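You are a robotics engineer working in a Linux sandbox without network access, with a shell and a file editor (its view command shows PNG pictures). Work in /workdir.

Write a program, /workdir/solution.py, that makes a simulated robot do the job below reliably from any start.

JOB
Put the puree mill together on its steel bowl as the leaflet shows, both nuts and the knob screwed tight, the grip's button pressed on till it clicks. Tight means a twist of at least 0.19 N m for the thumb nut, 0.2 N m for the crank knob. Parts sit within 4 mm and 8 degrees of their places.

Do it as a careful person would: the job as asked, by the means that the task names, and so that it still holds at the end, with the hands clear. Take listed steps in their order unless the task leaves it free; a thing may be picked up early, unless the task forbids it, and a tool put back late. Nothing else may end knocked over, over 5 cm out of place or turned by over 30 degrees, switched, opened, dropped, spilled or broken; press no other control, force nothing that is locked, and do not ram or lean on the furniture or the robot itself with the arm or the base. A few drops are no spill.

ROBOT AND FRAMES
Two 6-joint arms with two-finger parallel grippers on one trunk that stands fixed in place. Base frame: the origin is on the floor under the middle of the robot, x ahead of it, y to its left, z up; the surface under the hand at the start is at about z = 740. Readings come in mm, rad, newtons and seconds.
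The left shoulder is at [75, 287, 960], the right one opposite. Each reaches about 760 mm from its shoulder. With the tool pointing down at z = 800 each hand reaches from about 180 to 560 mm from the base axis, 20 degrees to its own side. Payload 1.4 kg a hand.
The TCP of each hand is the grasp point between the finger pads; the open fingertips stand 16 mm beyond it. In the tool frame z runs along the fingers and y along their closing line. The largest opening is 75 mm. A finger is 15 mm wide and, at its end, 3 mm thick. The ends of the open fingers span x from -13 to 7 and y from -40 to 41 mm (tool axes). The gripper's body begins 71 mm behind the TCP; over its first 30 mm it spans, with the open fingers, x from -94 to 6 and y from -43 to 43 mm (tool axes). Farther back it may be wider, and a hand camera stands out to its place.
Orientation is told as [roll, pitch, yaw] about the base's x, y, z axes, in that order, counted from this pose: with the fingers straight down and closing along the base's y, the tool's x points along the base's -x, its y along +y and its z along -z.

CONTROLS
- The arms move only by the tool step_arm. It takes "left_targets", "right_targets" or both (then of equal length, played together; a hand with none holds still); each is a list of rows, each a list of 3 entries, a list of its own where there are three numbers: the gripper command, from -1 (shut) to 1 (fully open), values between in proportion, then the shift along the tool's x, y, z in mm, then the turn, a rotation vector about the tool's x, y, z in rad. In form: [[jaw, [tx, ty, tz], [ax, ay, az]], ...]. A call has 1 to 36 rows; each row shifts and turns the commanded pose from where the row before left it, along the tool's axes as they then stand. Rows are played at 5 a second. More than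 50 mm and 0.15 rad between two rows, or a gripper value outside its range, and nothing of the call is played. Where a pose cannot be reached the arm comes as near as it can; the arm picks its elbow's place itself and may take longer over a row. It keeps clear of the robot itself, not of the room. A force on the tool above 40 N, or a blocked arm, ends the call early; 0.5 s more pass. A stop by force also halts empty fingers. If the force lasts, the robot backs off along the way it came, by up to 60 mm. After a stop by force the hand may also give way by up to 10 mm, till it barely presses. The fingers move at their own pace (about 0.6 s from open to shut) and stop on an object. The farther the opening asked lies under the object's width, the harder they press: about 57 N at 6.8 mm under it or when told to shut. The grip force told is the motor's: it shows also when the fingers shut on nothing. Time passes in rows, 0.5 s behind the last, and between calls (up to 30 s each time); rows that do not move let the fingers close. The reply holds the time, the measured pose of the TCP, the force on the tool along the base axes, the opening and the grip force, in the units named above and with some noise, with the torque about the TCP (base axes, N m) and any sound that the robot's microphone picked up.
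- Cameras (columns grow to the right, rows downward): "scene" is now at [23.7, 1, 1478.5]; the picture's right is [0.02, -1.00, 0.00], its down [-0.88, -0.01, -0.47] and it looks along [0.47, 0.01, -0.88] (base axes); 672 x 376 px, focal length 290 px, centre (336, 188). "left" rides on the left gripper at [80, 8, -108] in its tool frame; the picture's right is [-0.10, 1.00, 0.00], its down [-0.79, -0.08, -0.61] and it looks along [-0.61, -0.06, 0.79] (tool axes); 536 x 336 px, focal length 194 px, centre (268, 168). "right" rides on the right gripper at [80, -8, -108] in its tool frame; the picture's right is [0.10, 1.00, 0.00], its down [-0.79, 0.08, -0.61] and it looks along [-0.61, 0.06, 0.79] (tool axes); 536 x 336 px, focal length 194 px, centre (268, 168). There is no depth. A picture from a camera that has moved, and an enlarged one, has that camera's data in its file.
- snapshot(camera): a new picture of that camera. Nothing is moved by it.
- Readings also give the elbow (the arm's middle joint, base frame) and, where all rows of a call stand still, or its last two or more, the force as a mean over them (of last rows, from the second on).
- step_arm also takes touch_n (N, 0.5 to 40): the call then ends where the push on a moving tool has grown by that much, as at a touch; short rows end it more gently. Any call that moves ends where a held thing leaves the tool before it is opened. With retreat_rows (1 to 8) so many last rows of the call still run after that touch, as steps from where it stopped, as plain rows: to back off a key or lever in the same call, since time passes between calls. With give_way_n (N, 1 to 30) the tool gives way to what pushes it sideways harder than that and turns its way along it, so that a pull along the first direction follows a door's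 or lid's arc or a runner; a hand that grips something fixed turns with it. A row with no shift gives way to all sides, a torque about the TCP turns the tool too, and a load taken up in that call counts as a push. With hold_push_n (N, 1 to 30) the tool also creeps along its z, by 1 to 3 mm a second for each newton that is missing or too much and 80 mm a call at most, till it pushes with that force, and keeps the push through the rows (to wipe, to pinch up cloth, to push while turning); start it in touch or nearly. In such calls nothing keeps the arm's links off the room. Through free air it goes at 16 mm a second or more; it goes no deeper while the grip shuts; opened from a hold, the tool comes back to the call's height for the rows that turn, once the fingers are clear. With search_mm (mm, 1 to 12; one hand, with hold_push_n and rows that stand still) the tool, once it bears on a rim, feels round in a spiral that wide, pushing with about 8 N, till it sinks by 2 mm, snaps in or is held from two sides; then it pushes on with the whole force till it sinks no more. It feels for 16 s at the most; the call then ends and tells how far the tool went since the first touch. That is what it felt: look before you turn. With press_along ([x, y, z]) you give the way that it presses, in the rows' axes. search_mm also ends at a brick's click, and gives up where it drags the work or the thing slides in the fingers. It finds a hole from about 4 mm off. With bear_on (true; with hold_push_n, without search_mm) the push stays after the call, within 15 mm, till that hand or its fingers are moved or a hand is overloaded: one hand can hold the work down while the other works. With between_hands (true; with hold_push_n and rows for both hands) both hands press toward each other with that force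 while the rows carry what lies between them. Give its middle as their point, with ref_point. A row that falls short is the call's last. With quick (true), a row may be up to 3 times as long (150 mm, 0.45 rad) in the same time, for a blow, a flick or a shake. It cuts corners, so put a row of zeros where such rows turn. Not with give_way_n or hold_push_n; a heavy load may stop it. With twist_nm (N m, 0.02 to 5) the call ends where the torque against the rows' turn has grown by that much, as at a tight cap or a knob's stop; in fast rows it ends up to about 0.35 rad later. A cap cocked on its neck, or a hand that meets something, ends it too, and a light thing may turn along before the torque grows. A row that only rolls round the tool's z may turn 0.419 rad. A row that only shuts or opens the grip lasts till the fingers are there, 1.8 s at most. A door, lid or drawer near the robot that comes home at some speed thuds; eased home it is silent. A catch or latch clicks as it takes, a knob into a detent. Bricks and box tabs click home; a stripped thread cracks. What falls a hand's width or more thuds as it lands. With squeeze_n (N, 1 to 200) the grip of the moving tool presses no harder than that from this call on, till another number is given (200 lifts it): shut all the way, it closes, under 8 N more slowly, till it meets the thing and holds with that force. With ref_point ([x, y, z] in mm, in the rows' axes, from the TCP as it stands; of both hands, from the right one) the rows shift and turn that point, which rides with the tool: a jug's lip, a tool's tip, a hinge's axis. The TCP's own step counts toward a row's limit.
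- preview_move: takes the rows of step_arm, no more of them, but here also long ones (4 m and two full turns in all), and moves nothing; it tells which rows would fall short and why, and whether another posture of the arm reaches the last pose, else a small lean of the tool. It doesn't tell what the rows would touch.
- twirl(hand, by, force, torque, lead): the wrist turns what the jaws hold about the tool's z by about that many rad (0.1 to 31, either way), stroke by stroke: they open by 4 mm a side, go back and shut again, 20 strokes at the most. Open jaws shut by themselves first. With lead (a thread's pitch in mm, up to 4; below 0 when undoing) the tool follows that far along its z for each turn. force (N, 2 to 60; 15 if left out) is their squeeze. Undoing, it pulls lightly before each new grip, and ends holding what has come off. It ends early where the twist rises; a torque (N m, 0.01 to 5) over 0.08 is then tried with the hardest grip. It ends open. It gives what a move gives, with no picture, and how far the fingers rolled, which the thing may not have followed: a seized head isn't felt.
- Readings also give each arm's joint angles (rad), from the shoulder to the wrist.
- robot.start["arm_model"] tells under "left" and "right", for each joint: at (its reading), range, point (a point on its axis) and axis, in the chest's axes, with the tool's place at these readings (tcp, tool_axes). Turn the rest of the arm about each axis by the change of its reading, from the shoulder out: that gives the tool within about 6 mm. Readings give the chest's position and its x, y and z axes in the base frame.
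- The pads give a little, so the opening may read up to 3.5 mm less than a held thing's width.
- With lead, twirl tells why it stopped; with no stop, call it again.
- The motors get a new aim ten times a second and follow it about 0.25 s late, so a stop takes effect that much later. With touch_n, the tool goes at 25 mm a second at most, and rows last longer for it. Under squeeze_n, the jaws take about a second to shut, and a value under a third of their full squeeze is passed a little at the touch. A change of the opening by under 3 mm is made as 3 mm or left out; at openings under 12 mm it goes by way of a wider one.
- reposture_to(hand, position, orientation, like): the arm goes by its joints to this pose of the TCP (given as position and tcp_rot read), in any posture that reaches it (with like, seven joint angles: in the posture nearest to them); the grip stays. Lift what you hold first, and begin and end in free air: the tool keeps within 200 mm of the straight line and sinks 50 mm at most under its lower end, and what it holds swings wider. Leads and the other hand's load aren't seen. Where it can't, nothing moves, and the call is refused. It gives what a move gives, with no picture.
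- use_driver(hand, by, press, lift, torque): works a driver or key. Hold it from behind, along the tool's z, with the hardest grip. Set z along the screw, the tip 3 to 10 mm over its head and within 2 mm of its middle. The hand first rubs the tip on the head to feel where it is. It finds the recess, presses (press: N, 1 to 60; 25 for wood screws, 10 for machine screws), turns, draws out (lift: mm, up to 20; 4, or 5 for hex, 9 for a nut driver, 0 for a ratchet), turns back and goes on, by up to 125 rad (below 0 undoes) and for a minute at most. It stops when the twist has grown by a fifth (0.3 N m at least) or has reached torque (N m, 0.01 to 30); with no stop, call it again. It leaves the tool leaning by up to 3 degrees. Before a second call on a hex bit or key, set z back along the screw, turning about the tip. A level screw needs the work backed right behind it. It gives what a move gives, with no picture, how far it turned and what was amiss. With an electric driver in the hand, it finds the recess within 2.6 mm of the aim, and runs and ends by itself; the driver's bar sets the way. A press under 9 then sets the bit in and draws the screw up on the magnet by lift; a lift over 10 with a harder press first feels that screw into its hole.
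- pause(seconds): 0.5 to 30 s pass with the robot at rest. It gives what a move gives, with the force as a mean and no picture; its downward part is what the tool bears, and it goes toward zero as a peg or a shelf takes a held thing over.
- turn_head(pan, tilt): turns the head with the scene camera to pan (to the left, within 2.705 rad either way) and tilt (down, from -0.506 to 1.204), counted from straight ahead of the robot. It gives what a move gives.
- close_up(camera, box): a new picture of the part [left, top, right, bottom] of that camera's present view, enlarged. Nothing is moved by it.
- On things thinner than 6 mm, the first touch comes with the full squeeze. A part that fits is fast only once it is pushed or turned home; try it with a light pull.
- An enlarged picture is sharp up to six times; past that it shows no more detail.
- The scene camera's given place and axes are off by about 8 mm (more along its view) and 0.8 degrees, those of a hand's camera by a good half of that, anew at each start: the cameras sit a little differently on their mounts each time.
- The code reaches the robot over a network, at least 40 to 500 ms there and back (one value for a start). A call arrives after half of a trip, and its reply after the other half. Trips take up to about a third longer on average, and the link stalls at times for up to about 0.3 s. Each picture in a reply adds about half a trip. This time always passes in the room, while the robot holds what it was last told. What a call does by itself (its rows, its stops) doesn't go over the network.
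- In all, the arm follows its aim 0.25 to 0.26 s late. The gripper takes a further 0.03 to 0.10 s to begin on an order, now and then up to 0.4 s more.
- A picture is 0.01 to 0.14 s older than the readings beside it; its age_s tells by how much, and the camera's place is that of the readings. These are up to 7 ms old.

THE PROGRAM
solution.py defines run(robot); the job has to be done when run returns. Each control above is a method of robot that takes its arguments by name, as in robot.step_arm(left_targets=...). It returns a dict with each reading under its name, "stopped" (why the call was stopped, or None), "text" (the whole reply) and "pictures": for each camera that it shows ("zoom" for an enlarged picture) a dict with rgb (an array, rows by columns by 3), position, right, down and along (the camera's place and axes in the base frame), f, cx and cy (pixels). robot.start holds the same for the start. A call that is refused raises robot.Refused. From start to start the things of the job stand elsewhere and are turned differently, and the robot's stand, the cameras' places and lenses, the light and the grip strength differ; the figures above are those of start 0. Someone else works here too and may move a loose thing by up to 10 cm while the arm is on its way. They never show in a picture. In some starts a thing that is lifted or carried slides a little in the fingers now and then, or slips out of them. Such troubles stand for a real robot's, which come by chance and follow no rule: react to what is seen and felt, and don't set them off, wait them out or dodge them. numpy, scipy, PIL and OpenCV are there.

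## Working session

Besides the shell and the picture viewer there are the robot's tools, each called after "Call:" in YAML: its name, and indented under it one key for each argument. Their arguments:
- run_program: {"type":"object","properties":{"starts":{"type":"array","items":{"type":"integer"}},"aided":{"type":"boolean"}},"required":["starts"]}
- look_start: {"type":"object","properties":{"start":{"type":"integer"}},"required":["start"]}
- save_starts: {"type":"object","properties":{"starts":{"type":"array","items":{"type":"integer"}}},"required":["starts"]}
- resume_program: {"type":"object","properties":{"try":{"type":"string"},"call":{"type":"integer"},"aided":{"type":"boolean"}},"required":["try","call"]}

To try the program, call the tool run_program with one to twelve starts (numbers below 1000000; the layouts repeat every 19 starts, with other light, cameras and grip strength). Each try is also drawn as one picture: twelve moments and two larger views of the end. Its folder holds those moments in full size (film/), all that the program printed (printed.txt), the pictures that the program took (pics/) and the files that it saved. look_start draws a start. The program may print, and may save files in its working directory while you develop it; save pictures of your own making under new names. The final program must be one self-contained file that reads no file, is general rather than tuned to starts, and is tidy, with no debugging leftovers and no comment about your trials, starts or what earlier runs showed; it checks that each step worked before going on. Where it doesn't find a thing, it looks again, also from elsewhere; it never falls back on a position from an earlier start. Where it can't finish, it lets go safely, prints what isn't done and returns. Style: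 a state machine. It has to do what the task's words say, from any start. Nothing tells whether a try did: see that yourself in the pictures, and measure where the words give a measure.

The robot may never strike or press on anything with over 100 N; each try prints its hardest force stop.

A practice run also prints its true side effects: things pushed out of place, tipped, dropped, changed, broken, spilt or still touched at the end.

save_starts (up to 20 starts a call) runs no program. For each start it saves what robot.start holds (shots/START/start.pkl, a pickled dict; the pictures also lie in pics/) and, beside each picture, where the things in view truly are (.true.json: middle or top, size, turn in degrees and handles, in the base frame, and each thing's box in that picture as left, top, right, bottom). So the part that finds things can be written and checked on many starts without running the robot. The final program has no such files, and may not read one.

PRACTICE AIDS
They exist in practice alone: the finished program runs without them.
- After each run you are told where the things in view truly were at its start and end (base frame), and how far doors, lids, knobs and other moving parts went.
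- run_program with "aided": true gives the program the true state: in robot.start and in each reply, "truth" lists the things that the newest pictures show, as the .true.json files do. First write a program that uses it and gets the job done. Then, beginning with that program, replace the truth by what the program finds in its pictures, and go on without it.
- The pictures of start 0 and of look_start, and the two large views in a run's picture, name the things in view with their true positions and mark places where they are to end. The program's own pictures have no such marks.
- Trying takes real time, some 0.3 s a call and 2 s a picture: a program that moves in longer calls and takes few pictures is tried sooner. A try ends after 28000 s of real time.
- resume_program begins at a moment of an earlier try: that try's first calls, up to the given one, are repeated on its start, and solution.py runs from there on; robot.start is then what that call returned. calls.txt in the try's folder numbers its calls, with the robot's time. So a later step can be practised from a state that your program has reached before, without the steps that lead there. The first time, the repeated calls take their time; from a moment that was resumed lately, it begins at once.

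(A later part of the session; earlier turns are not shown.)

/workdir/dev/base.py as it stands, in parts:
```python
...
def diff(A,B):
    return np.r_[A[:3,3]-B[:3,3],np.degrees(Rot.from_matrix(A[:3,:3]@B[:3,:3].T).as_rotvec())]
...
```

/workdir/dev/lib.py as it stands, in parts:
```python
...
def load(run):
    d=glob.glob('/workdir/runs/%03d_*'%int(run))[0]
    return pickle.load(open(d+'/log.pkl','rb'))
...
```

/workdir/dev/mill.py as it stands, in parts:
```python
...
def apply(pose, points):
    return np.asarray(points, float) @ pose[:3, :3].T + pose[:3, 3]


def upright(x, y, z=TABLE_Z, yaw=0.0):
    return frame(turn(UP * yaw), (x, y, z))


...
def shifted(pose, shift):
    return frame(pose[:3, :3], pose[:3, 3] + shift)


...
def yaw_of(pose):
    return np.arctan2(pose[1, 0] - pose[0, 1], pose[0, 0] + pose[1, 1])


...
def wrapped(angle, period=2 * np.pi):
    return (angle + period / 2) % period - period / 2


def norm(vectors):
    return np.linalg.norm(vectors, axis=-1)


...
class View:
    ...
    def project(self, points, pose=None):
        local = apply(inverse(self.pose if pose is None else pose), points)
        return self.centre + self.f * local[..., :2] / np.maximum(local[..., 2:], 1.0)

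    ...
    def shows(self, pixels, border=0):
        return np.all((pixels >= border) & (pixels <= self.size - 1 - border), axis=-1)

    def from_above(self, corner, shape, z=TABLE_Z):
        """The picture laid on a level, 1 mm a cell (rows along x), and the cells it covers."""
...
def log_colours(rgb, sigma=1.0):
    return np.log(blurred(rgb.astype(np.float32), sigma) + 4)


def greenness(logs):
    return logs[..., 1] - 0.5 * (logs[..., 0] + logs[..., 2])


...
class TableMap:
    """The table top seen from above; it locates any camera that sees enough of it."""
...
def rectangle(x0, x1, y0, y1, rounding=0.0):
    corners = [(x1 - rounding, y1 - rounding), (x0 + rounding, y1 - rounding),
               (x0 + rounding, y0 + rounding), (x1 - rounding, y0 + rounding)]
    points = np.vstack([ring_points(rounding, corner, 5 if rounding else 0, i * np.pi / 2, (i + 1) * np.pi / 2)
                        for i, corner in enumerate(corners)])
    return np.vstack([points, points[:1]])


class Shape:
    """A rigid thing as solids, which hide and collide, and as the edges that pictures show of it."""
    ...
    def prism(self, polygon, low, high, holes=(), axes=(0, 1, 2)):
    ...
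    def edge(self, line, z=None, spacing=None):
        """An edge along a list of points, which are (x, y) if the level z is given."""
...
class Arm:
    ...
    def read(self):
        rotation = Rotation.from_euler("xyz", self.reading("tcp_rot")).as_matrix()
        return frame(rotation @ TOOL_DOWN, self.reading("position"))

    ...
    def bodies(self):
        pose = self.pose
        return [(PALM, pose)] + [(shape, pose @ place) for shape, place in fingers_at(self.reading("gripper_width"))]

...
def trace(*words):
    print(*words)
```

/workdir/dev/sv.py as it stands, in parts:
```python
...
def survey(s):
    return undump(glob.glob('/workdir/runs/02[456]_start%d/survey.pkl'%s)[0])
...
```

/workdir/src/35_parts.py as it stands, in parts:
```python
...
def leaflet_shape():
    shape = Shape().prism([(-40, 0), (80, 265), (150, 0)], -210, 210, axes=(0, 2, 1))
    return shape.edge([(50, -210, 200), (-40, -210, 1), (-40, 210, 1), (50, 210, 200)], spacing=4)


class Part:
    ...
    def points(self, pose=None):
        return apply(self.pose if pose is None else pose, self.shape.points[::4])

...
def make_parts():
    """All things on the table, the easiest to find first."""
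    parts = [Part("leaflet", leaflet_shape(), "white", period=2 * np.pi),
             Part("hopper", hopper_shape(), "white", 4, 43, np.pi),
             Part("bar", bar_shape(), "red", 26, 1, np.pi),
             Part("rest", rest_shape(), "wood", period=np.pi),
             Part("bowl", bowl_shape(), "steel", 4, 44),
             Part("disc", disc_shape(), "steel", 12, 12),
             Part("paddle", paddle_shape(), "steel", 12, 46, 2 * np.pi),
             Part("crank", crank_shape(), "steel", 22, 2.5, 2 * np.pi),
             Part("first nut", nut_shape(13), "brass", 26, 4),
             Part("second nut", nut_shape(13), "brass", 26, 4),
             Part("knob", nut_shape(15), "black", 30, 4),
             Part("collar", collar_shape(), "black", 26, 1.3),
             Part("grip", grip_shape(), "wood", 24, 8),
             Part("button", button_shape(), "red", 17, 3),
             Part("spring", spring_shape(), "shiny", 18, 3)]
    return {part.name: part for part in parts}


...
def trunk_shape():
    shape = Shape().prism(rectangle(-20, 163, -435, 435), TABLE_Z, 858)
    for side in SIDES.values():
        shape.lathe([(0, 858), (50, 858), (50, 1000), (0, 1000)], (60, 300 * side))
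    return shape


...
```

```bash
cd /workdir; cat dev/lib.py dev/base.py dev/exp2.py dev/mock.py dev/sv.py dev/t17.py dev/hist.py; cat solution.py; cat lay.py
```

```text
import glob,sys,types,pickle,time,os,json
_src=''.join(open(f).read() for f in sorted(glob.glob('/workdir/src/*.py')))
open('/workdir/dev/_mill_%d.py'%os.getpid(),'w').write(_src); os.replace('/workdir/dev/_mill_%d.py'%os.getpid(),'/workdir/dev/mill.py')
sys.dont_write_bytecode=True
import mill
from mill import *
from base import Log
np.set_printoptions(precision=2,suppress=True,linewidth=200)
def show(c): return np.r_[c[:3],c[3:]/DEG]
def load(run):
    d=glob.glob('/workdir/runs/%03d_*'%int(run))[0]
    return pickle.load(open(d+'/log.pkl','rb'))
def save_img(ims,cols=2,name='/workdir/m.png'):
    h=max(i.shape[0] for i in ims);w=max(i.shape[1] for i in ims)
    W=np.zeros((h*((len(ims)+cols-1)//cols),w*cols,3),np.uint8)
    for j,i in enumerate(ims): W[h*(j//cols):h*(j//cols)+i.shape[0],w*(j%cols):w*(j%cols)+i.shape[1]]=i if i.ndim==3 else i[...,None]
    cv2.imwrite(name,W[...,::-1])
I4=np.eye(4)
def bright(rgb,gain=1.25,gamma=.75): return np.clip(255*(rgb/255.*gain)**gamma,0,255).astype(np.uint8)
def overlay(view,bodies,others=(),size=(536,400),crop=True,label='',margin=12):
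    t=EdgeTrack(view,bodies,others)
    px=view.project(t.points)
    lo,hi=(px.min(0)-margin,px.max(0)+margin) if crop and len(px) else (np.zeros(2),view.size-1.)
    s=np.min(np.array(size)/(hi-lo)); o=(lo+hi)/2-np.array(size)/2/s
    im=cv2.warpAffine(bright(view.rgb),np.array([[s,0,-o[0]*s],[0,s,-o[1]*s]]),size,flags=cv2.INTER_CUBIC)
    for p in np.round((px-o)*s).astype(int):
        if 0<=p[0]<size[0] and 0<=p[1]<size[1]: im[p[1],p[0]:p[0]+2]=(255,0,255) if im[p[1],p[0],0]<im[p[1],p[0],1]+30. else (0,255,255)
    cv2.putText(im,str(label),(3,12),0,.45,(255,255,0))
    return im
def plane(v,o,ex,ey,xr,yr,s,step=10,gain=1.25,gamma=.75):
    X,Y=np.meshgrid(np.arange(xr[0],xr[1],1/s),np.arange(yr[1],yr[0],-1/s))
    uv=v.project(np.array(o)+X[...,None]*ex+Y[...,None]*ey).astype(np.float32)
    im=bright(cv2.remap(v.rgb,uv[...,0],uv[...,1],cv2.INTER_CUBIC),gain,gamma)
    ov=im.copy()
    for x in range(int(np.ceil(xr[0]/step))*step,int(xr[1]),step):
        u=int(round((x-xr[0])*s)); cv2.line(ov,(u,0),(u,im.shape[0]),(0,0,255),1); cv2.putText(im,str(x),(u+1,10),0,.35,(255,255,0))
    for y in range(int(np.ceil(yr[0]/step))*step,int(yr[1]),step):
        u=int(round((yr[1]-y)*s)); cv2.line(ov,(0,u),(im.shape[1],u),(0,0,255),1); cv2.putText(im,str(y),(0,u-1),0,.35,(255,255,0))
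    return cv2.addWeighted(im,.8,ov,.2,0)
def side(v,o,xr,yr,s,step=5,**k):
    o=np.array(o,float);return plane(v,o,unit(np.cross(o-v.pose[:3,3],UP)),UP,xr,yr,s,step,**k)
import numpy as np, pickle, time
from scipy.spatial.transform import Rotation as Rot
R0=np.diag([-1.,1,-1])
np.set_printoptions(precision=2,suppress=True,linewidth=200)
def rot_of(rpy): return Rot.from_euler('xyz',rpy).as_matrix()@R0
def T_(R,p):
    T=np.eye(4);T[:3,:3]=R;T[:3,3]=p;return T
def pose(x,y,z,yaw=0,tilt=0):
    return T_(Rot.from_euler('yz',[-tilt,yaw],degrees=True).as_matrix()@R0,[x,y,z])
def read(r,h): return T_(rot_of(r[h+'_tcp_rot']),r[h+'_position'])
def diff(A,B):
    return np.r_[A[:3,3]-B[:3,3],np.degrees(Rot.from_matrix(A[:3,:3]@B[:3,:3].T).as_rotvec())]
def rows_to(A,B,jaw=1,step=40,ang=0.13):
    p0,Ra,p1,Rb=A[:3,3],A[:3,:3],B[:3,3],B[:3,:3]
    rv=Rot.from_matrix(Ra.T@Rb).as_rotvec()
    n=int(max(1,np.ceil(np.linalg.norm(p1-p0)/step),np.ceil(np.linalg.norm(rv)/ang)))
    rows=[];R=Ra
    for i in range(n):
        rows.append([jaw,(R.T@(p1-p0)/n).tolist(),(rv/n).tolist()])
        R=R@Rot.from_rotvec(rv/n).as_matrix()
    return rows
def fk(m,q,chest=(0,0,960)):
    T=np.eye(4)
    for p,a,q0,qq in zip(m['point'],m['axis'],m['at'],q):
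        a=np.array(a,float);p=np.array(p,float)
        if not a.any(): continue
        R=Rot.from_rotvec(a/np.linalg.norm(a)*(qq-q0)).as_matrix()
        T=T@T_(R,p-R@p)
    Rt=Rot.from_matrix(np.array(m['tool_axes']).T).as_matrix()
    return T_(np.eye(3),chest)@T@T_(Rt,m['tcp'])
class Log:
    def __init__(s,robot): s.r=robot;s.log=[('start',{},robot.start)];s.start=robot.start;s.Refused=robot.Refused
    def __getattr__(s,n):
        def f(**k):
            t=time.time();r=getattr(s.r,n)(**k);r['wall']=time.time()-t;s.log.append((n,k,r));return r
        return f
    def note(s,*a): s.log.append(('note',a,None))
    def save(s): pickle.dump(s.log,open('log.pkl','wb'))
from lib import *
from exp import P,box_pts,extra,st
import io
NAMES={'mill bowl':'bowl','mill hopper':'hopper','sieve disc':'disc','mill paddle':'paddle','mill spring':'spring','thrust collar':'collar','cross bar':'bar','mill crank':'crank','wooden grip':'grip','thumb nut':'first nut','crank knob':'knob','grip button':'button','bar rest':'rest'}
FITS=[]
_init=Fit.__init__
def _logged(self,*a,**k):
    t=time.process_time();_init(self,*a,**k); FITS.append((self,time.process_time()-t))
    for f,_ in FITS[-6:-5]:
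        for v in f.views: v.edge_cache={};v.__dict__.pop('smooth',None)
View.__getstate__=lambda v:{k:x for k,x in v.__dict__.items() if k not in('smooth','edge_cache')}
View.__setstate__=lambda v,d:v.__dict__.update(d,edge_cache={})
Fit.__init__=_logged
def shape_ids(bench):
    d={p.name:p.shape for p in bench.parts.values()};d.update(finger=mill.FINGER,palm=mill.PALM)
    return d
def dump(obj,bench,name):
    ids={id(v):k for k,v in shape_ids(bench).items()};ids[id(bench.robot)]='robot';ids[id(bench.fixtures)]='fixtures'
    class Pk(pickle.Pickler):
        def persistent_id(s,o): return ids.get(id(o))
    with open(name,'wb') as f: Pk(f).dump(obj)
def undump(name,robot=None):
    start=pickle.load(open('/workdir/shots/0/start.pkl','rb'))
    b=Bench(types.SimpleNamespace(start=start));d=shape_ids(b);d.update(robot=robot,fixtures=b.fixtures)
    class Up(pickle.Unpickler):
        def persistent_load(s,i): return d[i]
    for k,v in d.items():
        if isinstance(v,Shape): v.name=k
    return Up(open(name,'rb')).load()
def ncalls(robot): return robot.base+sum(e[0] not in('note','start') for e in robot.log)
def checkpoint(bench,tag):
    n=ncalls(bench.robot);dump((n,bench),bench,f'ck_{tag}.pkl');print('== checkpoint',tag,'call',n)
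def restore(robot,run,tag):
    robot.base,bench=undump(glob.glob('/workdir/runs/%03d_*'%run)[0]+f'/ck_{tag}.pkl',robot);return bench
def from_truth(bench,i):
    sys.path.insert(0,'/workdir');from lay import things
    for t in things(i):
        if t['name'] not in NAMES: continue
        p=bench.parts[NAMES[t['name']]]
        if p.pose is not None: p=bench.parts['second nut']
        p.pose=upright(*t['centre'][:2],t['foot_top_z'][0],t['yaw']*DEG)@frame(position=(-25*(p.name=='crank'),0,0))
    for p in bench.parts.values():
        vs=sorted(bench.tiles,key=lambda v:np.abs(v.project(p.pose[:3,3])/v.size-.5).max())[:1]
        p.pose=bench.fit(p,vs,(8,8,0,0,0,.05)).pose
def truth(r,*names):
    return [(t['name'],t['centre'],t['yaw'],t['tilt'],t['foot_top_z']) for t in r.get('truth',[]) if NAMES.get(t['name']) in names]
def last_truth(robot,*names):
    for e in robot.log[::-1]:
        if e[2] and truth(e[2],*names): return truth(e[2],*names)
def runner(go):
    def run(robot):
        robot=Log(robot);robot.base=0;box=[]
        try: go(robot,box)
        finally:
            if box: dump((robot.log,FITS),box[0],'log2.pkl')
    return run
def fit_sheet(run,sel,size=(400,300),cols=4):
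    log,F=undump(glob.glob('/workdir/runs/%03d_*'%run)[0]+'/log2.pkl')
    ims=[]
    for i in sel:
        if i>=len(F): break
        f=F[i][0]
        for v in f.views: ims.append(overlay(v,[(s,f.pose@p) for s,p in f.shapes],f.others,size=size,label=f'{i} {f.shapes[0][0].name} {f.score:.2f}',margin=25))
    save_img(ims,cols)
def zoom(bench,arm,wide,pts): return close_up(bench.robot,arm.side,wide,pts)
def pts(part,pose=None): return apply(part.pose if pose is None else pose,part.shape.points)
def err(arm,goal): return show(change_between(goal,arm.pose))
def settle(bench,arm,goal,tol=.6,n=3,tag=''):
    for i in range(n):
        arm.shake_to(goal);arm.note_sag();v=arm.look(bench.table);e=err(arm,goal)
        print('  settle',tag,e,'sag',show(arm.sag),bool(v.matched) and len(v.matched[0]))
        if norm(e[:2])<tol and abs(e[2])<1.5*tol and norm(e[3:])<tol: break
    return v
def watch_pose(arm,point,dist=320,elev=25*DEG,lean=42*DEG):
    yaw=bearing(point-arm.kinematics.base);T=tool_pose((0,0,0),yaw,lean)
    eye=point+dist*(UP*np.sin(elev)-heading(yaw)*np.cos(elev))
    return shifted(T,eye-apply(T,arm.mount[:3,3]))
def choose(bench,arm,part,seats,leans=(0,),rollmax=9):
    best=None;others=bench.standing(part)
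    for lean in leans:
        for g in part.grasps(lean*DEG):
            T=part.pose@g
            if min(arm.slack(T),arm.slack(shifted(T,40*UP)))<.05: continue
            r=min(bench.room(arm.balls(shifted(T,z*UP),part.width+14),others) for z in range(0,160,20))
            if r<2: continue
            sc=min(r,12)-2*abs(arm.kinematics.to_polar(T)[3])-abs(lean)/5
            if seats is None: cand=[(sc,g,None)]
            else: cand=[(sc+min(8,bench.room(arm.balls(s@g,part.width+8),others))-4*abs(arm.kinematics.to_polar(s@g)[3]),g,s) for s in seats if arm.slack(shifted(s@g,50*UP))>.05]
            for c in cand:
                if best is None or c[0]>best[0]: best=c
    print('choose',part.name,round(best[0],1),arm.kinematics.to_polar(part.pose@best[1]))
    return best[1:]
def pick(bench,arm,part,g,lift=30):
    arm.opening=part.width+(22 if part.width<10 else 14)
    up=part.height-part.tip_z+15
    bench.travel(arm,arm.within_reach(shifted(part.pose@g,up*UP)))
    v=arm.look(bench.table);z=zoom(bench,arm,v,pts(part))
    f=bench.fit(part,[z],(4,4,0,0,0,.05));print('pick',part.name,'fit',len(FITS)-1,show(f.change),round(f.score,2));part.pose=f.pose
    settle(bench,arm,part.pose@g,1.,2,'grasp')
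    arm.opening=0;arm.play([arm.command]*3);st(arm,'  closed')
    arm.held,arm.hold=part,inverse(g)
    arm.shake_to(shifted(part.pose@g,lift*UP),pace=10);arm.note_sag();st(arm,'  lifted')
def face(arm,seat,roll=0):
    T=seat@inverse(arm.hold);best=None
    return min((seat@upright(0,0,0,a) for a in np.arange(72)*5*DEG),key=lambda s:abs(arm.kinematics.to_polar(s@inverse(arm.hold))[3]-roll))
def release(bench,arm,seat,up,by=18):
    part=arm.held;arm.opening=part.width+by;arm.play([arm.command]*2);st(arm,'  opened')
    arm.held=None;part.pose=seat;arm.note_sag()
    arm.move(shifted(arm.pose,up*UP),pace=15)
def hover(bench,arm,seat,height,host,spot,half=22):
    part=arm.held;o=bench.other(arm)
    bench.travel(arm,shifted(seat@inverse(arm.hold),height*UP),shake=True);arm.note_sag()
    o.opening=75;bench.travel(o,watch_pose(o,np.r_[bench.parts['bowl'].pose[:2,3],890]))
    box=np.vstack([pts(part,arm.pose@arm.hold),box_pts(spot,half)])
    vs=[zoom(bench,a,a.look(bench.table),box) for a in(arm,o)]
    for sub in([0],[1],[0,1]):
        f=bench.fit_held(arm,[vs[i] for i in sub]);print('  held',sub,len(FITS)-1,show(f.change),round(f.score,2),f.seen)
        if len(sub)<2: FITS.pop()
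    arm.hold=f.hold
    for sub in([0],[1],[0,1]):
        f=bench.fit(host,[vs[i] for i in sub],(2,2,1 if len(sub)>1 else 0,.002,.002,.01));print('  host',sub,len(FITS)-1,f.pose[:3,3]-host.pose[:3,3],f.change[3:]/DEG,round(f.score,2),f.seen)
        if len(sub)<2: FITS.pop()
    seat=f.pose@inverse(host.pose)@seat;host.pose=f.pose
    return seat
def verify(bench,arm,part,ref):
    vs=[zoom(bench,a,a.look(bench.table),pts(part)) for a in(arm,bench.other(arm))]
    f=bench.fit(part,vs,(3,3,3,.03,.03,.05));part.pose=f.pose
    print('verify',part.name,len(FITS)-1,show(f.change),round(f.score,2),'at',f.pose[:3,3],'rel',show(change_between(ref,f.pose)),last_truth(bench.robot,part.name.replace('second','first')))
def sink(arm,goal,amp=2.5,step=1.,**k):
    a=arm.command;b=arm.command_for(goal);c=change_between(a,b);n=int(norm(c[:3])/step)+1
    return arm.play([shifted(nudged(a,c*(i+1)/n),amp*heading(1.5*i)) for i in range(n)]+[b],**k)
def peek(b,arm,part,seat,tag='',z=7,host='hopper'):
    o=b.other(arm);box=box_pts(seat[:3,3]+14*UP,44);pred=arm.pose
    ws=[a.look(b.table) for a in(arm,o)];vs=[zoom(b,a,w,box) for a,w in zip((arm,o),ws)]
    held=arm.held;arm.held=None;part.pose=shifted(seat,z*UP)
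    f=b.fit(part,vs,(2.5,2.5,5,.04,.04,0));arm.held=held;part.pose=f.pose
    print('peek',tag,len(FITS)-1,show(change_between(seat,f.pose)),round(f.score,2),'hand',arm.pose[:3,3]-seat[:3,3],'prederr',show(change_between(pred,arm.pose)),bool(ws[0].matched),'roll',round(arm.kinematics.to_polar(arm.pose)[3],2),[t[1:4] for t in last_truth(b.robot,part.name.replace('second','first'),host) or[] if t[1][2]>800])
    return f
def at_roll(arm,seat,roll,z):
    """tool pose with the held part on the seat's axis"""
    T=shifted(seat,z*UP)@inverse(arm.hold)
    for _ in range(3):
        T=shifted(seat,z*UP)@upright(0,0,0,roll-arm.kinematics.to_polar(T)[3])@inverse(shifted(seat,z*UP))@T
    return T
def arc(arm,seat,r0,r1,z0,z1,step=.14):
    n=int(abs(r1-r0)/step)+1
    return [at_roll(arm,seat,r,z) for r,z in zip(np.linspace(r0,r1,n+1)[1:],np.linspace(z0,z1,n+1)[1:])]
def state(robot,*names):
    for e in robot.log[::-1]:
        if e[0]=='snapshot':
            return [(NAMES[x['name']][-4:],*map(int,x['centre']),int(x['yaw']),x['tilt']) for x in e[2].get('truth',[]) if NAMES.get(x['name']) in names and x['centre'][2]>758]
def tau6(a):
    T=a.read;ax=T[:3,2];return round(float((a.reading('wrist_torque')+np.cross(.044*T[:3,0],a.reading('ft_force')))@ax),3)
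def brief(a,tag):
    print(f'{tag:8s}',a.reply['time'],'r-c',show(change_between(a.command,a.read)),'F',a.reading('ft_force'),'T',a.reading('wrist_torque'),'t6',tau6(a),'g',a.reading('gripper_width'),a.reading('gripper_force'),*extra(a.reply))
def spy(b,arm,tag):
    o=b.other(arm);w=b.robot.log[-1][2].get('wall',0);r=b.robot.snapshot(camera=o.side)
    d={NAMES.get(x['name']):x for x in r.get('truth',[]) if x['centre'][2]>758}
    print(f'{tag:7s}',arm.reply['time'],f'w{w:.1f}',np.round(show(change_between(arm.command,arm.read)),1),arm.reading('gripper_width'),arm.reading('gripper_force'),'|'.join(k[:3]+' '+' '.join(str(int(q)) for q in(*d[k]['centre'],d[k]['yaw'],d[k]['tilt'])) for k in('bowl','hopper','disc','paddle','bar','first nut','crank','knob') if k in d and (k!='crank' or d[k]['centre'][2]>800)),*extra(arm.reply))
    return d
from exp2 import *
import exp2
class MockRobot:
    Refused=RuntimeError
    def __init__(s,start):
        s.start=start;s.r={k:v for k,v in start.items() if k not in('pictures','truth')};s.r['text']='';s.r['stopped']=None
        s.T={h:frame(Rotation.from_euler('xyz',start[h+'_tcp_rot']).as_matrix()@TOOL_DOWN,start[h+'_position']) for h in SIDES}
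    def out(s):
        for h,T in s.T.items(): s.r[h+'_position']=T[:3,3].copy();s.r[h+'_tcp_rot']=Rotation.from_matrix(T[:3,:3]@TOOL_DOWN).as_euler('xyz')
        return dict(s.r)
    def step_arm(s,**k):
        for h in SIDES:
            rows=k.get(h+'_targets',[])
            assert len(rows)<=36
            for j,t,a in rows:
                assert norm(np.array(t))<=50*(3 if k.get('quick') else 1) and norm(np.array(a))<=.15*(3 if k.get('quick') else 1)
                s.T[h]=s.T[h]@frame(turn(a),t);s.r[h+'_gripper_width']=(j+1)*37.5;s.r['time']+=.2
        s.r['time']=round(s.r['time']+.7,1)
        return s.out()
    def __getattr__(s,n): return lambda **k:s.out()
class FakeFit:
    def __init__(s,shapes,guess,views,spread,others=()): s.pose=guess;s.change=np.zeros(6);s.score=.7;s.seen=300;s.covariance=np.eye(6)*1e-4;FITS.append(0)
def patch():
    fake=types.SimpleNamespace(matched=([1],[1]),pose=I4)
    mill.Fit=FakeFit;Arm.look=lambda *a:fake;mill.close_up=exp2.close_up=lambda *a,**k:fake;exp2.dump=lambda *a:None
if __name__=='__main__':
    patch();import runpy
    start=pickle.load(open('/workdir/shots/0/start.pkl','rb'));m=MockRobot(start)
    _r=exp2.restore
    def restore(robot,*a):
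        b=_r(robot,*a)
        for arm in b.arms: m.T[arm.side]=arm.command;m.r[arm.side+'_gripper_width']=arm.opening
        return b
    exp2.restore=restore
    runpy.run_path('/workdir/solution.py')['run'](m)
from exp2 import *
def survey(s):
    return undump(glob.glob('/workdir/runs/02[456]_start%d/survey.pkl'%s)[0])
def true_poses(s):
    sys.path.insert(0,'/workdir');from lay import things
    out={}
    for t in things(s%19):
        if t['name'] not in NAMES: continue
        n=NAMES[t['name']]
        if n in out: n='second nut'
        out[n]=upright(*t['centre'][:2],t['foot_top_z'][0],t['yaw']*DEG)@frame(position=(-25*(n=='crank'),0,0))
    out.setdefault('second nut',upright(616,-27))
    return out
if __name__=='__main__':
    ims=[]
    for s in range(20,39):
        b,sights,tr=survey(s);im=b.scene.rgb[20:290,116:556].copy();cv2.putText(im,str(s),(3,14),0,.5,(255,255,0));ims.append(cv2.resize(im,None,fx=.9,fy=.9))
        t=b.tiles[1];lg=log_colours(t.rgb);g=greenness(lg);m=g>.07
        print(s,t.size,round(t.f),np.median(t.rgb[m],axis=0),round(float(np.median(g[m])),2),[(np.median(v.rgb[tuple(np.round(v.matched[0]).astype(int).T[::-1])],axis=0).astype(int).tolist(),len(v.matched[0])) for a,r,v,_ in sights],[x['centre']+[x['yaw']] for x in tr if x['name']=='leaflet'],{x['name'] for x in tr}-set(NAMES)-{'leaflet'})
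    save_img(ims,4)
from sv import *
notes=[];mill.trace=lambda *a:notes.append(a)
for s in map(int,sys.argv[1:]):
    b,sights,tr=survey(s);tp=pickle.load(open(f'tp{s}.pkl','rb'));t=time.time()
    o=Overview(b.scene,b.tiles);out=[];parts=make_parts()
    for n,p in parts.items():
        t1=time.time()
        p.pose=shifted(parts['bar'].pose,-14*UP) if n=='rest' else o.find(p)
        if p.pose is None: out.append(('MISSING',n,notes[-1][2]));continue
        o.account_for(*p.body)
        if n=='leaflet': out.append((np.round(apply(p.pose,[56,0,0])[:2]),round(yaw_of(p.pose)/DEG-90),notes[-1][2][0][0]));continue
        e=min(norm(p.pose[:3,3]-tp[m][:3,3])+30*abs(wrapped(yaw_of(p.pose)-yaw_of(tp[m]),p.period or 1e-6)) for m in tp if m[-3:]==n[-3:])
        sc=sorted([x[0] for x in notes[-1][2]]+[0])
        if e>1.5 or sc[-1]-sc[-2]<.12 and 'nut' not in n and n!='rest': out.append((n,round(e,1),[float(x[0]) for x in notes[-1][2]]))
        if time.time()-t1>3: out.append((n,'slow',round(time.time()-t1)))
    print(s,round(time.time()-t),'edge',np.argmax(o.top[:,[350,450,550]],axis=0)*2,*out)
from exp2 import *
def hist(run,n0,t0,t1,names=('bowl','hopper','disc','paddle','spring','collar','bar'),cam=None):
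    log,F=undump(glob.glob('/workdir/runs/%03d_*'%run)[0]+'/log2.pkl')
    n=n0;ims=[];t=0;last=None
    for e in log[1:]:
        n+=1
        r=e[2];t=r.get('time') or t
        if not t0<t<t1: continue
        if e[0]=='step_arm': print(n,t,'wall',round(r['wall'],1),{k[0]:len(v) for k,v in e[1].items() if 'targets' in k},*extra(r))
        if e[0]=='snapshot':
            d={NAMES.get(x['name']):x for x in r.get('truth',[]) if x['centre'][2]>758}
            s='|'.join(k[:3]+' '+' '.join(str(int(q)) for q in(*d[k]['centre'],d[k]['yaw'],d[k]['tilt'])) for k in names if k in d)
            if s!=last: print('   ',s);last=s
            if cam in r['pictures']: ims.append(bright(r['pictures'][cam]['rgb'])[::-1,::-1])
    return ims
import sys; sys.path.insert(0,'/workdir/dev')
from exp2 import *
def run(robot):
    robot=Log(robot);robot.base=0;t=time.time()
    b=Bench(robot);sights=b.map_table()
    tr={}
    for e in robot.log:
        for x in e[2].get('truth',[]): tr[x['name'],tuple(x.get('centre',()))]=x
    dump((b,sights,list(tr.values())),b,'survey.pkl');print('wall',time.strftime('%X'),round(time.time()-t),b.arms[1].reply['time'],len(sights))
import json,pickle,numpy as np
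def things(i):
    th={}
    for c in ['scene','left','right']:
        for t in json.load(open(f'/workdir/shots/{i}/pics/000_{c}.true.json'))['things']:
            th[(t['name'],tuple(t['centre']))]=t
    return list(th.values())
if __name__=='__main__':
    import cv2
    W=np.full((4*300,5*400,3),255,np.uint8)
    allp={}
    for i in range(19):
        ox,oy=(i%5)*400,(i//5)*300
        P=lambda x,y:(int(ox+200-y/3),int(oy+280-x/3))
        cv2.putText(W,str(i),(ox+5,oy+20),0,.6,(0,0,0))
        cv2.rectangle(W,(ox,oy),(ox+400,oy+300),(0,0,0))
        for sg in(1,-1):
            cv2.circle(W,P(60,sg*300),5,(0,0,0),-1)
            cv2.ellipse(W,P(60,sg*300),(183,183),0,240 if sg==1 else 180,360 if sg==1 else 300,(200,200,200))
        T=things(i)
        print(i,len(T),[t['name'] for t in T if t['tilt']!=0])
        for t in T:
            x,y,z=t['centre'];a=np.radians(t['yaw']);l,w,_=t['size']
            allp.setdefault(t['name'],[]).append([x,y,z,*t['size'],t['yaw']])
            col={'thumb nut':(0,160,200),'grip button':(0,0,255),'cross bar':(0,0,255),'wooden grip':(50,100,160),'mill spring':(255,0,0),'mill paddle':(0,150,0),'sieve disc':(200,0,200)}.get(t['name'],(0,0,0))
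            if abs(l-w)<3: cv2.circle(W,P(x,y),int(l/6),col,-1 if t['name']=='crank knob' else 1)
            else:
                if t['name']=='mill hopper': cv2.circle(W,P(x,y),24,col); w=28
                pts=[P(x+sx*l/2*np.cos(a)-sy*w/2*np.sin(a),y+sx*l/2*np.sin(a)+sy*w/2*np.cos(a)) for sx,sy in((1,1),(1,-1),(-1,-1),(-1,1))]
                cv2.polylines(W,[np.array(pts)],True,col)
    cv2.imwrite('m.png',W)
    for k,v in allp.items(): print(k,len(v),np.min(v,0),np.max(v,0))
```

```bash
cd /workdir; for r in 008 012 015 021 023; do echo "=== $r"; cat runs/${r}_start0/solution.py; done
```

```text
=== 008
import sys; sys.path.insert(0,'/workdir/dev')
from exp2 import *
def go(robot,box):
    b=restore(robot,7,'disc');box.append(b);L,R=b.arms;p=b.parts
    p['bowl'].pose=upright(356.3,8.3);p['hopper'].pose=upright(356.3,8.3,800,84*DEG)
    verify(b,R,p['hopper'],p['hopper'].pose)
    part=p['paddle'];S=upright(*p['disc'].pose[:2,3],740,yaw_of(p['hopper'].pose))
    g,seat=choose(b,R,part,[S@upright(0,0,66.5,a) for a in(0,np.pi)],(0,12));pick(b,R,part,g)
    seat=hover(b,R,seat,85,p['disc'],S[:3,3]+90*UP,40);T=seat@inverse(R.hold)
    settle(b,R,shifted(T,38*UP),.7,3);sink(R,shifted(T,-8*UP),step=2);st(R,'down');print(err(R,T));R.look(b.table);print(err(R,T))
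    release(b,R,seat,75);verify(b,R,part,seat)
    checkpoint(b,'paddle')
    for name,z in(('spring',37.8),('collar',52.3)):
        part=p[name];g,_=choose(b,R,part,None);pick(b,R,part,g)
        seat=face(R,p['paddle'].pose@upright(0,0,z))
        seat=hover(b,R,seat,96-z+18,p['paddle'],apply(p['paddle'].pose,[0,0,84]));T=seat@inverse(R.hold)
        settle(b,R,shifted(T,(90-z)*UP),.7,2);sink(R,shifted(T,-5*UP),step=2);st(R,'down');print(err(R,T));R.look(b.table);print(err(R,T))
        release(b,R,seat,75);verify(b,R,part,seat)
        checkpoint(b,name)
run=runner(go)
=== 012
import sys; sys.path.insert(0,'/workdir/dev')
from exp2 import *
def go(robot,box):
    b=restore(robot,8,'paddle');box.append(b);L,R=b.arms;p=b.parts
    part=p['spring'];g,_=choose(b,R,part,None,(0,-12));pick(b,R,part,g);seat=face(R,upright(350,-300));T=seat@g
    b.travel(R,shifted(T,15*UP));R.look(b.table);R.move(shifted(T,-4*UP),pace=4);st(R,'put');print(err(R,T));release(b,R,seat,30,14)
    for name,z in(('spring',37.8),('collar',52.3)):
        part=p[name];g,_=choose(b,R,part,None,(12,));pick(b,R,part,g)
        seat=face(R,p['paddle'].pose@upright(0,0,z),0)
        seat=hover(b,R,seat,96-z+18,p['paddle'],apply(p['paddle'].pose,[0,0,84]));T=seat@inverse(R.hold)
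        settle(b,R,shifted(T,(90-z)*UP),.7,2);sink(R,shifted(T,-5*UP),step=2);st(R,'down');print(err(R,T));R.look(b.table);print(err(R,T))
        release(b,R,seat,75);verify(b,R,part,seat)
        checkpoint(b,name)
    R.opening=75;b.travel(R,watch_pose(R,np.r_[355,10,890.]))
    part=p['bar'];H=p['hopper'].pose
    g,seat=choose(b,L,part,[H@upright(0,0,66,a) for a in(0,np.pi)],(0,12));pick(b,L,part,g)
    seat=hover(b,L,seat,50,p['hopper'],H[:3,3]+70*UP,100);T=seat@inverse(L.hold)
    settle(b,L,shifted(T,24*UP),.5,3);sink(L,shifted(T,-8*UP),step=1.5);st(L,'down');print(err(L,T));L.look(b.table);print(err(L,T))
    checkpoint(b,'bardown')
    release(b,L,seat,60);verify(b,L,part,seat)
    checkpoint(b,'bar')
run=runner(go)
=== 015
import sys; sys.path.insert(0,'/workdir/dev')
from exp2 import *
def go(robot,box):
    b=restore(robot,12,'bar');box.append(b);L,R=b.arms;p=b.parts
    p['paddle'].pose=upright(*p['paddle'].pose[:3,3],54*DEG)
    part=p['bar'];H=p['hopper'].pose;part.pose=upright(265,206,754,-126*DEG)
    g,seat=choose(b,L,part,[H@upright(0,0,66,a) for a in(0,np.pi)],(0,12));pick(b,L,part,g)
    seat=hover(b,L,seat,50,p['hopper'],H[:3,3]+70*UP,100);T=seat@inverse(L.hold)
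    settle(b,L,shifted(T,24*UP),.7,2);sink(L,shifted(T,-2*UP),step=1.);st(L,'down')
    release(b,L,seat,60);verify(b,L,part,seat)
    for A,name,x in((L,'first nut',86),):
        H=p['hopper'].pose;O=b.other(A)
        part=p[name];g,_=choose(b,A,part,None);pick(b,A,part,g);W=1.85
        seat=face(A,H@upright(x,0,72),-1.)
        seat=hover(b,A,seat,28,p['hopper'],seat[:3,3]+5*UP)
        A.move(*arc(A,seat,-1,W,28,20,.3),spin=.44,quick=True);A.look(b.table)
        settle(b,A,at_roll(A,seat,W,16),.6,3)
        sink(A,at_roll(A,seat,W,4),step=.7);brief(A,'down');peek(b,A,part,seat,'down')
        A.opening=23.5;z=5.
        for i in range(14):
            step=(.14,.25)[i%2] if z>1.2 else .14
            stop=A.move(*arc(A,seat,W,-W,z-1,z-1.5,step),spin=.44,quick=step>.15,**({} if z>1.2 else dict(twist_nm=.25)));brief(A,f'fwd{i}')
            roll=A.kinematics.to_polar(A.pose)[3]
            if stop: A.command=nudged(A.read,-A.sag)
            A.opening=42;A.play([A.command]);brief(A,'open')
            v=zoom(b,O,O.look(b.table),box_pts(seat[:3,3]+10*UP,44));s=state(robot,'bowl','hopper','disc','bar','first nut');print('   ',s)
            if i==0: A.hold[0,3]=0;A.held=None
            A.move(*arc(A,seat,roll,W,z,z,.4),spin=.44,quick=True);brief(A,'back')
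            f=peek(b,A,part,seat,i,z);z=f.pose[2,3]-seat[2,3];seat=shifted(seat,(f.pose[:3,3]-seat[:3,3])*(1,1,0))
            if s and any(t[0]=='disc' and t[3]<800 for t in s): return
            if z<.3 and stop: break
            A.opening=23.5;A.play([A.command]);brief(A,'shut')
        checkpoint(b,'seated')
        for op in(24.5,23.5,22):
            A.opening=op;A.play([A.command]);brief(A,'shut')
            for k in range(6):
                A.move(at_roll(A,seat,W-.08*(k+1),0));brief(A,f'tw{k}');O.look(b.table);print('   ',state(robot,'bowl','hopper','disc','bar','first nut'))
            A.opening=42;A.play([A.command]);brief(A,'open')
            f=peek(b,A,part,seat,i,0);seat=shifted(seat,(f.pose[:3,3]-seat[:3,3])*(1,1,0))
            A.shake_to(at_roll(A,seat,W,0));A.note_sag()
        checkpoint(b,'tight')
run=runner(go)
=== 021
import sys; sys.path.insert(0,'/workdir/dev')
from exp2 import *
def go(robot,box):
    b=restore(robot,14,'pulled');box.append(b);L,R=b.arms;p=b.parts
    A=L;O=R;part=p['first nut'];W=1.8;z=5.5
    seat=p['hopper'].pose@upright(86,0,72)
    def nut(tag):
        r=robot.snapshot(camera=O.side);d=[x for x in r.get('truth',[]) if x['centre'][2]>758 and x['name'] in('thumb nut','mill hopper')]
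        print(f'{tag:7s}',A.reply['time'],'roll',round(A.kinematics.to_polar(A.pose)[3]/DEG,1),np.round(show(change_between(A.command,A.read)),1),'F',A.reading('ft_force'),'Tz',A.reading('wrist_torque')[2],'t6',tau6(A),'g',A.reading('gripper_width'),A.reading('gripper_force'),[(x['centre'][2],x['yaw']) for x in d],*extra(A.reply))
    A.move(at_roll(A,seat,-W,6),pace=4)
    A.opening=42;A.play([A.command]);A.hold[0,3]=0;A.held=None
    A.move(*arc(A,seat,-W,W,z,z,.4),spin=.44,quick=True)
    f=peek(b,A,part,seat,0,z);seat=shifted(seat,(f.pose[:3,3]-seat[:3,3])*(1,1,0))
    H=shifted(p['hopper'].pose,(-.7,0,0));G=H@tool_pose((-88,0,59),0,42*DEG)@frame(position=(0,0,-14))
    O.opening=50;O.move(shifted(G,30*UP));O.look(b.table);settle(b,O,G,1,3);O.opening=0;O.play([O.command]*2);brief(O,'holder')
    for i in range(14):
        A.opening=23.5;A.play([A.command])
        slow=z<.75
        if slow: checkpoint(b,f'near{i}')
        stop=A.move(*arc(A,seat,W,-W,z,z-.6,.14 if slow else .3),spin=.44,quick=not slow,twist_nm=.2);nut(f'fwd{i}')
        roll=A.kinematics.to_polar(A.pose)[3]
        if stop: A.command=nudged(A.read,-A.sag*0)
        A.opening=42;A.play([A.command])
        A.move(*arc(A,seat,roll,W,z,z,.4),spin=.44,quick=True);nut('back')
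        f=peek(b,A,part,seat,i,z);z=f.pose[2,3]-seat[2,3];seat=shifted(seat,(f.pose[:3,3]-seat[:3,3])*(1,1,0))
        if slow and stop: break
    checkpoint(b,'seated')
    for op in(24.5,23.5,22):
        A.shake_to(at_roll(A,seat,1,0));A.note_sag();A.look(b.table);A.shake_to(at_roll(A,seat,1,0))
        A.opening=op;A.play([A.command]);nut('shut')
        for k in (.03,.06,.1,.15,.22,.3,.45):
            A.move(at_roll(A,seat,1-k,0));nut(f'tw{k}')
        A.opening=42;A.play([A.command]);nut('open')
    checkpoint(b,'tight')
run=runner(go)
=== 023
import sys; sys.path.insert(0,'/workdir/dev')
from exp2 import *
def go(robot,box):
    b=restore(robot,21,'seated');box.append(b);L,R=b.arms;p=b.parts
    A=L;O=R;part=p['first nut'];W=1.8
    seat=p['hopper'].pose@upright(86,0,72)
    def nut(tag):
        r=robot.snapshot(camera=O.side);d=[x for x in r.get('truth',[]) if x['centre'][2]>758 and x['name'] in('thumb nut',)]
        print(f'{tag:4s}',round(A.kinematics.to_polar(A.pose)[3]/DEG,1),np.round(show(change_between(A.command,A.read)),1)[[0,1,5]],'Tz',A.reading('wrist_torque')[2],tau6(A),'g',A.reading('gripper_width'),[x['yaw'] for x in d],*extra(A.reply))
    f=peek(b,A,part,seat,0,0);seat=shifted(seat,(f.pose[:3,3]-seat[:3,3])*(1,1,0))
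    A.hold[0,3]=-1.5
    def centre(r):
        A.move(*arc(A,seat,A.kinematics.to_polar(A.pose)[3],r,0,0,.4),spin=.44,quick=True)
        A.shake_to(at_roll(A,seat,r,-1));A.note_sag();A.look(b.table);A.move(at_roll(A,seat,r,-1))
    centre(.5)
    A.opening=0;A.play([A.command]);nut('shut')
    for r in (.6,.8,1.,1.3,1.6,*np.arange(1.45,-1.8,-.149)):
        s=A.move(at_roll(A,seat,r,-1),spin=.1499);nut('')
        if s: break
    A.opening=42;A.play([A.command]);nut('open')
run=runner(go)
```

```bash
cd /workdir; cat > src/45_census.py <<'EOF'
# ---------------------------------------------------------------- finding things on the table

class Overview:
    """What one camera shows on the table, from a wide picture and enlarged tiles of it."""

    CELL = 2

    def __init__(self, wide, tiles):
        self.wide, self.tiles, self.eye = wide, tiles, wide.pose[:3, 3]
        rgb, covered = wide.from_above(TableMap.CORNER, TableMap.SHAPE)
        for tile in tiles:
            sharp, inside = tile.from_above(TableMap.CORNER, TableMap.SHAPE)
            rgb[inside] = sharp[inside]
        logs = log_colours(rgb)[::self.CELL, ::self.CELL]
        self.green = covered[::self.CELL, ::self.CELL] & (greenness(logs) > 0.07) & (logs[..., 1] > logs[..., 0])
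        patches = ndimage.label(ndimage.binary_opening(ndimage.median_filter(self.green, 3), iterations=3))[0]
        bare = patches == 1 + np.argmax(np.bincount(patches.ravel(), minlength=2)[1:])
        self.top = np.zeros(bare.shape, np.uint8)
        if bare.any():
            cv2.fillConvexPoly(self.top, cv2.convexHull(cv2.findNonZero(bare.astype(np.uint8))), 1)
        self.colours = self.sort_colours(logs, bare)
        self.unexplained = cv2.erode(self.top, np.ones((3, 3), np.uint8))
        self.bodies = []

    @staticmethod
    def sort_colours(logs, bare):
        """A mask for each colour, judged against the table's own colour nearby."""
        weight = bare.astype(np.float32)
        table = cv2.blur(logs * weight[..., None], (151, 151)) / (cv2.blur(weight, (151, 151))[..., None] + 1e-6)
        light = (logs - table).mean(axis=2)
        warm, yellow = -np.moveaxis(np.diff(logs - table), 2, 0)
        neutral = (warm - yellow > 0.13) & (warm < 0.3) & (yellow < 0)
        return {"white": neutral & (light > 0.1), "steel": neutral & (light > -0.6), "black": neutral & (light < -0.5),
                "red": (warm > 0.7) & (yellow < 0.4), "brass": (warm > 0.2) & (yellow > 0.5),
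                "wood": (np.abs(warm - 0.42) < 0.15) & (np.abs(yellow - 0.23) < 0.15)}

    def outline(self, points):
        """The polygon of cells, as columns and rows, that a body with these points hides."""
        drop = np.maximum(self.eye[2] - points[:, 2:], 30)
        spots = self.eye + (points - self.eye) * (self.eye[2] - TABLE_Z) / drop
        return cv2.convexHull(np.round((spots[:, :2] - TableMap.CORNER)[:, ::-1] / self.CELL).astype(np.int32))[:, 0]

    def account_for(self, shape, pose):
        self.bodies.append((shape, pose))
        outline = self.outline(apply(pose, shape.points))
        cv2.polylines(cv2.fillConvexPoly(self.unexplained, outline, 0), [outline], True, 0, 2)

    def match_outline(self, part, pose, evidence, box):
        """Shifts the pose to where the part's outline covers most evidence in the box; returns score and pose."""
        outline = self.outline(part.points(pose))
        low = outline.min(axis=0) - 4
        size = (outline.max(axis=0) + 5 - low)[::-1]
        inside = cv2.fillConvexPoly(np.zeros(size, np.float32), outline - low, 1)
        band = cv2.dilate(inside, None, iterations=4) - cv2.dilate(inside, None)
        first = np.maximum([part_of.start for part_of in box] - size // 2, 0)
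        last = [part_of.stop for part_of in box] + size // 2
        scores = cv2.filter2D(evidence[first[0]:last[0], first[1]:last[1]], -1,
                              inside / inside.sum() - 0.5 * band / band.sum(), borderType=cv2.BORDER_CONSTANT)
        cells = first + np.unravel_index(scores.argmax(), scores.shape) - low[::-1] - size // 2
        scale = self.CELL * (1 - 0.5 * part.height / (self.eye[2] - TABLE_Z))
        return scores.max(), shifted(pose, np.r_[scale * cells, 0])

    def likely_poses(self, part, z):
        """Where the part may stand, going by its colour and outline; the likeliest first."""
        own = self.colours[part.colour] & (self.unexplained > 0)
        evidence = own.astype(np.float32) - self.green
        found = []
        for box in ndimage.find_objects(ndimage.label(ndimage.binary_closing(own, iterations=2))[0]):
            pose = upright(*(TableMap.CORNER + [self.CELL * (span.start + span.stop) / 2 for span in box]), z)
            if own[box].sum() < 0.06 * cv2.contourArea(self.outline(part.points(pose))):
                continue
            for yaws in np.arange(0, part.period or 0.1, 15 * DEG), np.linspace(-1, 1, 7) * 9 * DEG:
                score, pose = max((self.match_outline(part, pose @ upright(0, 0, 0, yaw), evidence, box) for yaw in yaws),
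                                  key=lambda match: match[0])
            found.append((score, pose))
        found.sort(key=lambda match: -match[0])
        trace("likely", part.name, [round(float(score), 2) for score, _ in found[:4]])
        return [pose for score, pose in found[:3] if score > 0.5 * found[0][0]]

    def views_of(self, points):
        shares = [tile.shows(tile.project(points), 5).mean() for tile in self.tiles]
        if max(shares) == 1:
            return [self.tiles[np.argmax(shares)]]
        return [tile for tile, share in zip(self.tiles, shares) if share > 0.1] if sum(shares) > 0.8 else [self.wide]

    def find(self, part, z=TABLE_Z):
        """The pose at which the part stands on the table, or None."""
        reach = 1.5 + 0.04 * part.radius
        fits = [Fit([(part.shape, np.eye(4))], pose, self.views_of(part.points(pose)), (reach, reach, 0, 0, 0, 0.1 * (part.period > 0)) if part.name != "paddle" else (reach, reach, 0, 0, 0, np.pi / 2), self.bodies)
                for pose in self.likely_poses(part, z)]
        trace("find", part.name, [(round(float(fit.score), 2), fit.seen) for fit in fits])
        fits = [fit for fit in fits if fit.seen > 60 and fit.score > 0.3]
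        return max(fits, key=lambda fit: fit.score).pose if fits else None


EOF
python3 - <<'EOF'
import re
p='/workdir/src/35_parts.py';s=open(p).read()
s=s.replace('''    shape = Shape().prism([(-40, 0), (80, 265), (150, 0)], -210, 210, axes=(0, 2, 1))
    return shape.edge([(50, -210, 200), (-40, -210, 1), (-40, 210, 1), (50, 210, 200)], spacing=4)
''','''    shape = Shape().prism([(-120, 0), (0, 265), (120, 0)], -210, 210, axes=(0, 2, 1))
    for foot in (-120, 120):
        shape.edge([(0, -210, 266), (foot, -210, 1), (foot, 210, 1), (0, 210, 266)], spacing=4)
    return shape
''').replace('"white", period=2 * np.pi','"white", period=np.pi').replace('"shiny"','"steel"')
s=s.replace('''    shape = Shape().prism(rectangle(-20, 163, -435, 435), TABLE_Z, 858)
''','''    plate = rectangle(-20, 163, -435, 435)
    shape = Shape().prism(plate, TABLE_Z, 858).edge(plate, 858, spacing=10)
''')
open(p,'w').write(s)
EOF
cat > dev/t17.py <<'EOF'
from sv import *
notes=[];mill.trace=lambda *a:notes.append(a)
for s in map(int,sys.argv[1:]):
    b,sights,tr=survey(s);tp=pickle.load(open(f'tp{s}.pkl','rb'));t=time.time()
    o=Overview(b.scene,b.tiles);out=[];parts=make_parts();o.account_for(trunk_shape(),I4)
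    for n,p in parts.items():
        t1=time.time()
        p.pose=shifted(parts['bar'].pose,-14*UP) if n=='rest' else o.find(p,740+14*(n=='bar'))
        info=lambda:f'{notes[-2][2]}{[x[0] for x in notes[-1][2]]}'.replace('0.','.').replace(' ','')
        if p.pose is None: out.append(f'MISS {n} {info()};');continue
        o.account_for(*p.body)
        if n=='leaflet':
            L=[x for x in tr if x['name']=='leaflet'][0];out.append(f"L{np.round(p.pose[:2,3]-L['centre'][:2])}{wrapped(yaw_of(p.pose)-(L['yaw']+90)*DEG,np.pi)/DEG:.0f} {notes[-1][2][0][0]};");continue
        e=min(norm(p.pose[:3,3]-tp[m][:3,3])+30*abs(wrapped(yaw_of(p.pose)-yaw_of(tp[m]),p.period or 1e-6)) for m in tp if m[-3:]==n[-3:])
        sc=sorted([x[0] for x in notes[-1][2]]+[0])
        if e>1.5 or sc[-1]-sc[-2]<.1 and 'nut' not in n and n!='rest': out.append(f'{n} e{e:.1f} {info()};')
        if time.time()-t1>4: out.append(f'{n} slow {time.time()-t1:.0f};')
    print(s,round(time.time()-t),*out)
EOF
cd dev; (python3 t17.py 20 21 22 23 24 > a.txt 2>&1 & python3 t17.py 25 26 27 28 36 > b.txt 2>&1; wait); cat a.txt b.txt
```

```text
20 6 L[33. -5.]-1 0.75; disc e0.1 [1.34,1.14,1.12,.1][.63,.63,.33]; paddle e0.1 [1.23,1.22,.06,-.07][.46,.41];
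21 6 L[27.  5.]-0 0.78; crank e143.6 [1.14,.36,.34,.26][.4];
Traceback (most recent call last):
  File "/workdir/dev/t17.py", line 13, in <module>
    L=[x for x in tr if x['name']=='leaflet'][0];out.append(f"L{np.round(p.pose[:2,3]-L['centre'][:2])}{wrapped(yaw_of(p.pose)-(L['yaw']+90)*DEG,np.pi)/DEG:.0f} {notes[-1][2][0][0]};");continue
      ~~~~~~~~~~~~~~~~~~~~~~~~~~~~~~~~~~~~~~~^^^
IndexError: list index out of range
Traceback (most recent call last):
  File "/workdir/dev/t17.py", line 13, in <module>
    L=[x for x in tr if x['name']=='leaflet'][0];out.append(f"L{np.round(p.pose[:2,3]-L['centre'][:2])}{wrapped(yaw_of(p.pose)-(L['yaw']+90)*DEG,np.pi)/DEG:.0f} {notes[-1][2][0][0]};");continue
      ~~~~~~~~~~~~~~~~~~~~~~~~~~~~~~~~~~~~~~~^^^
IndexError: list index out of range
```

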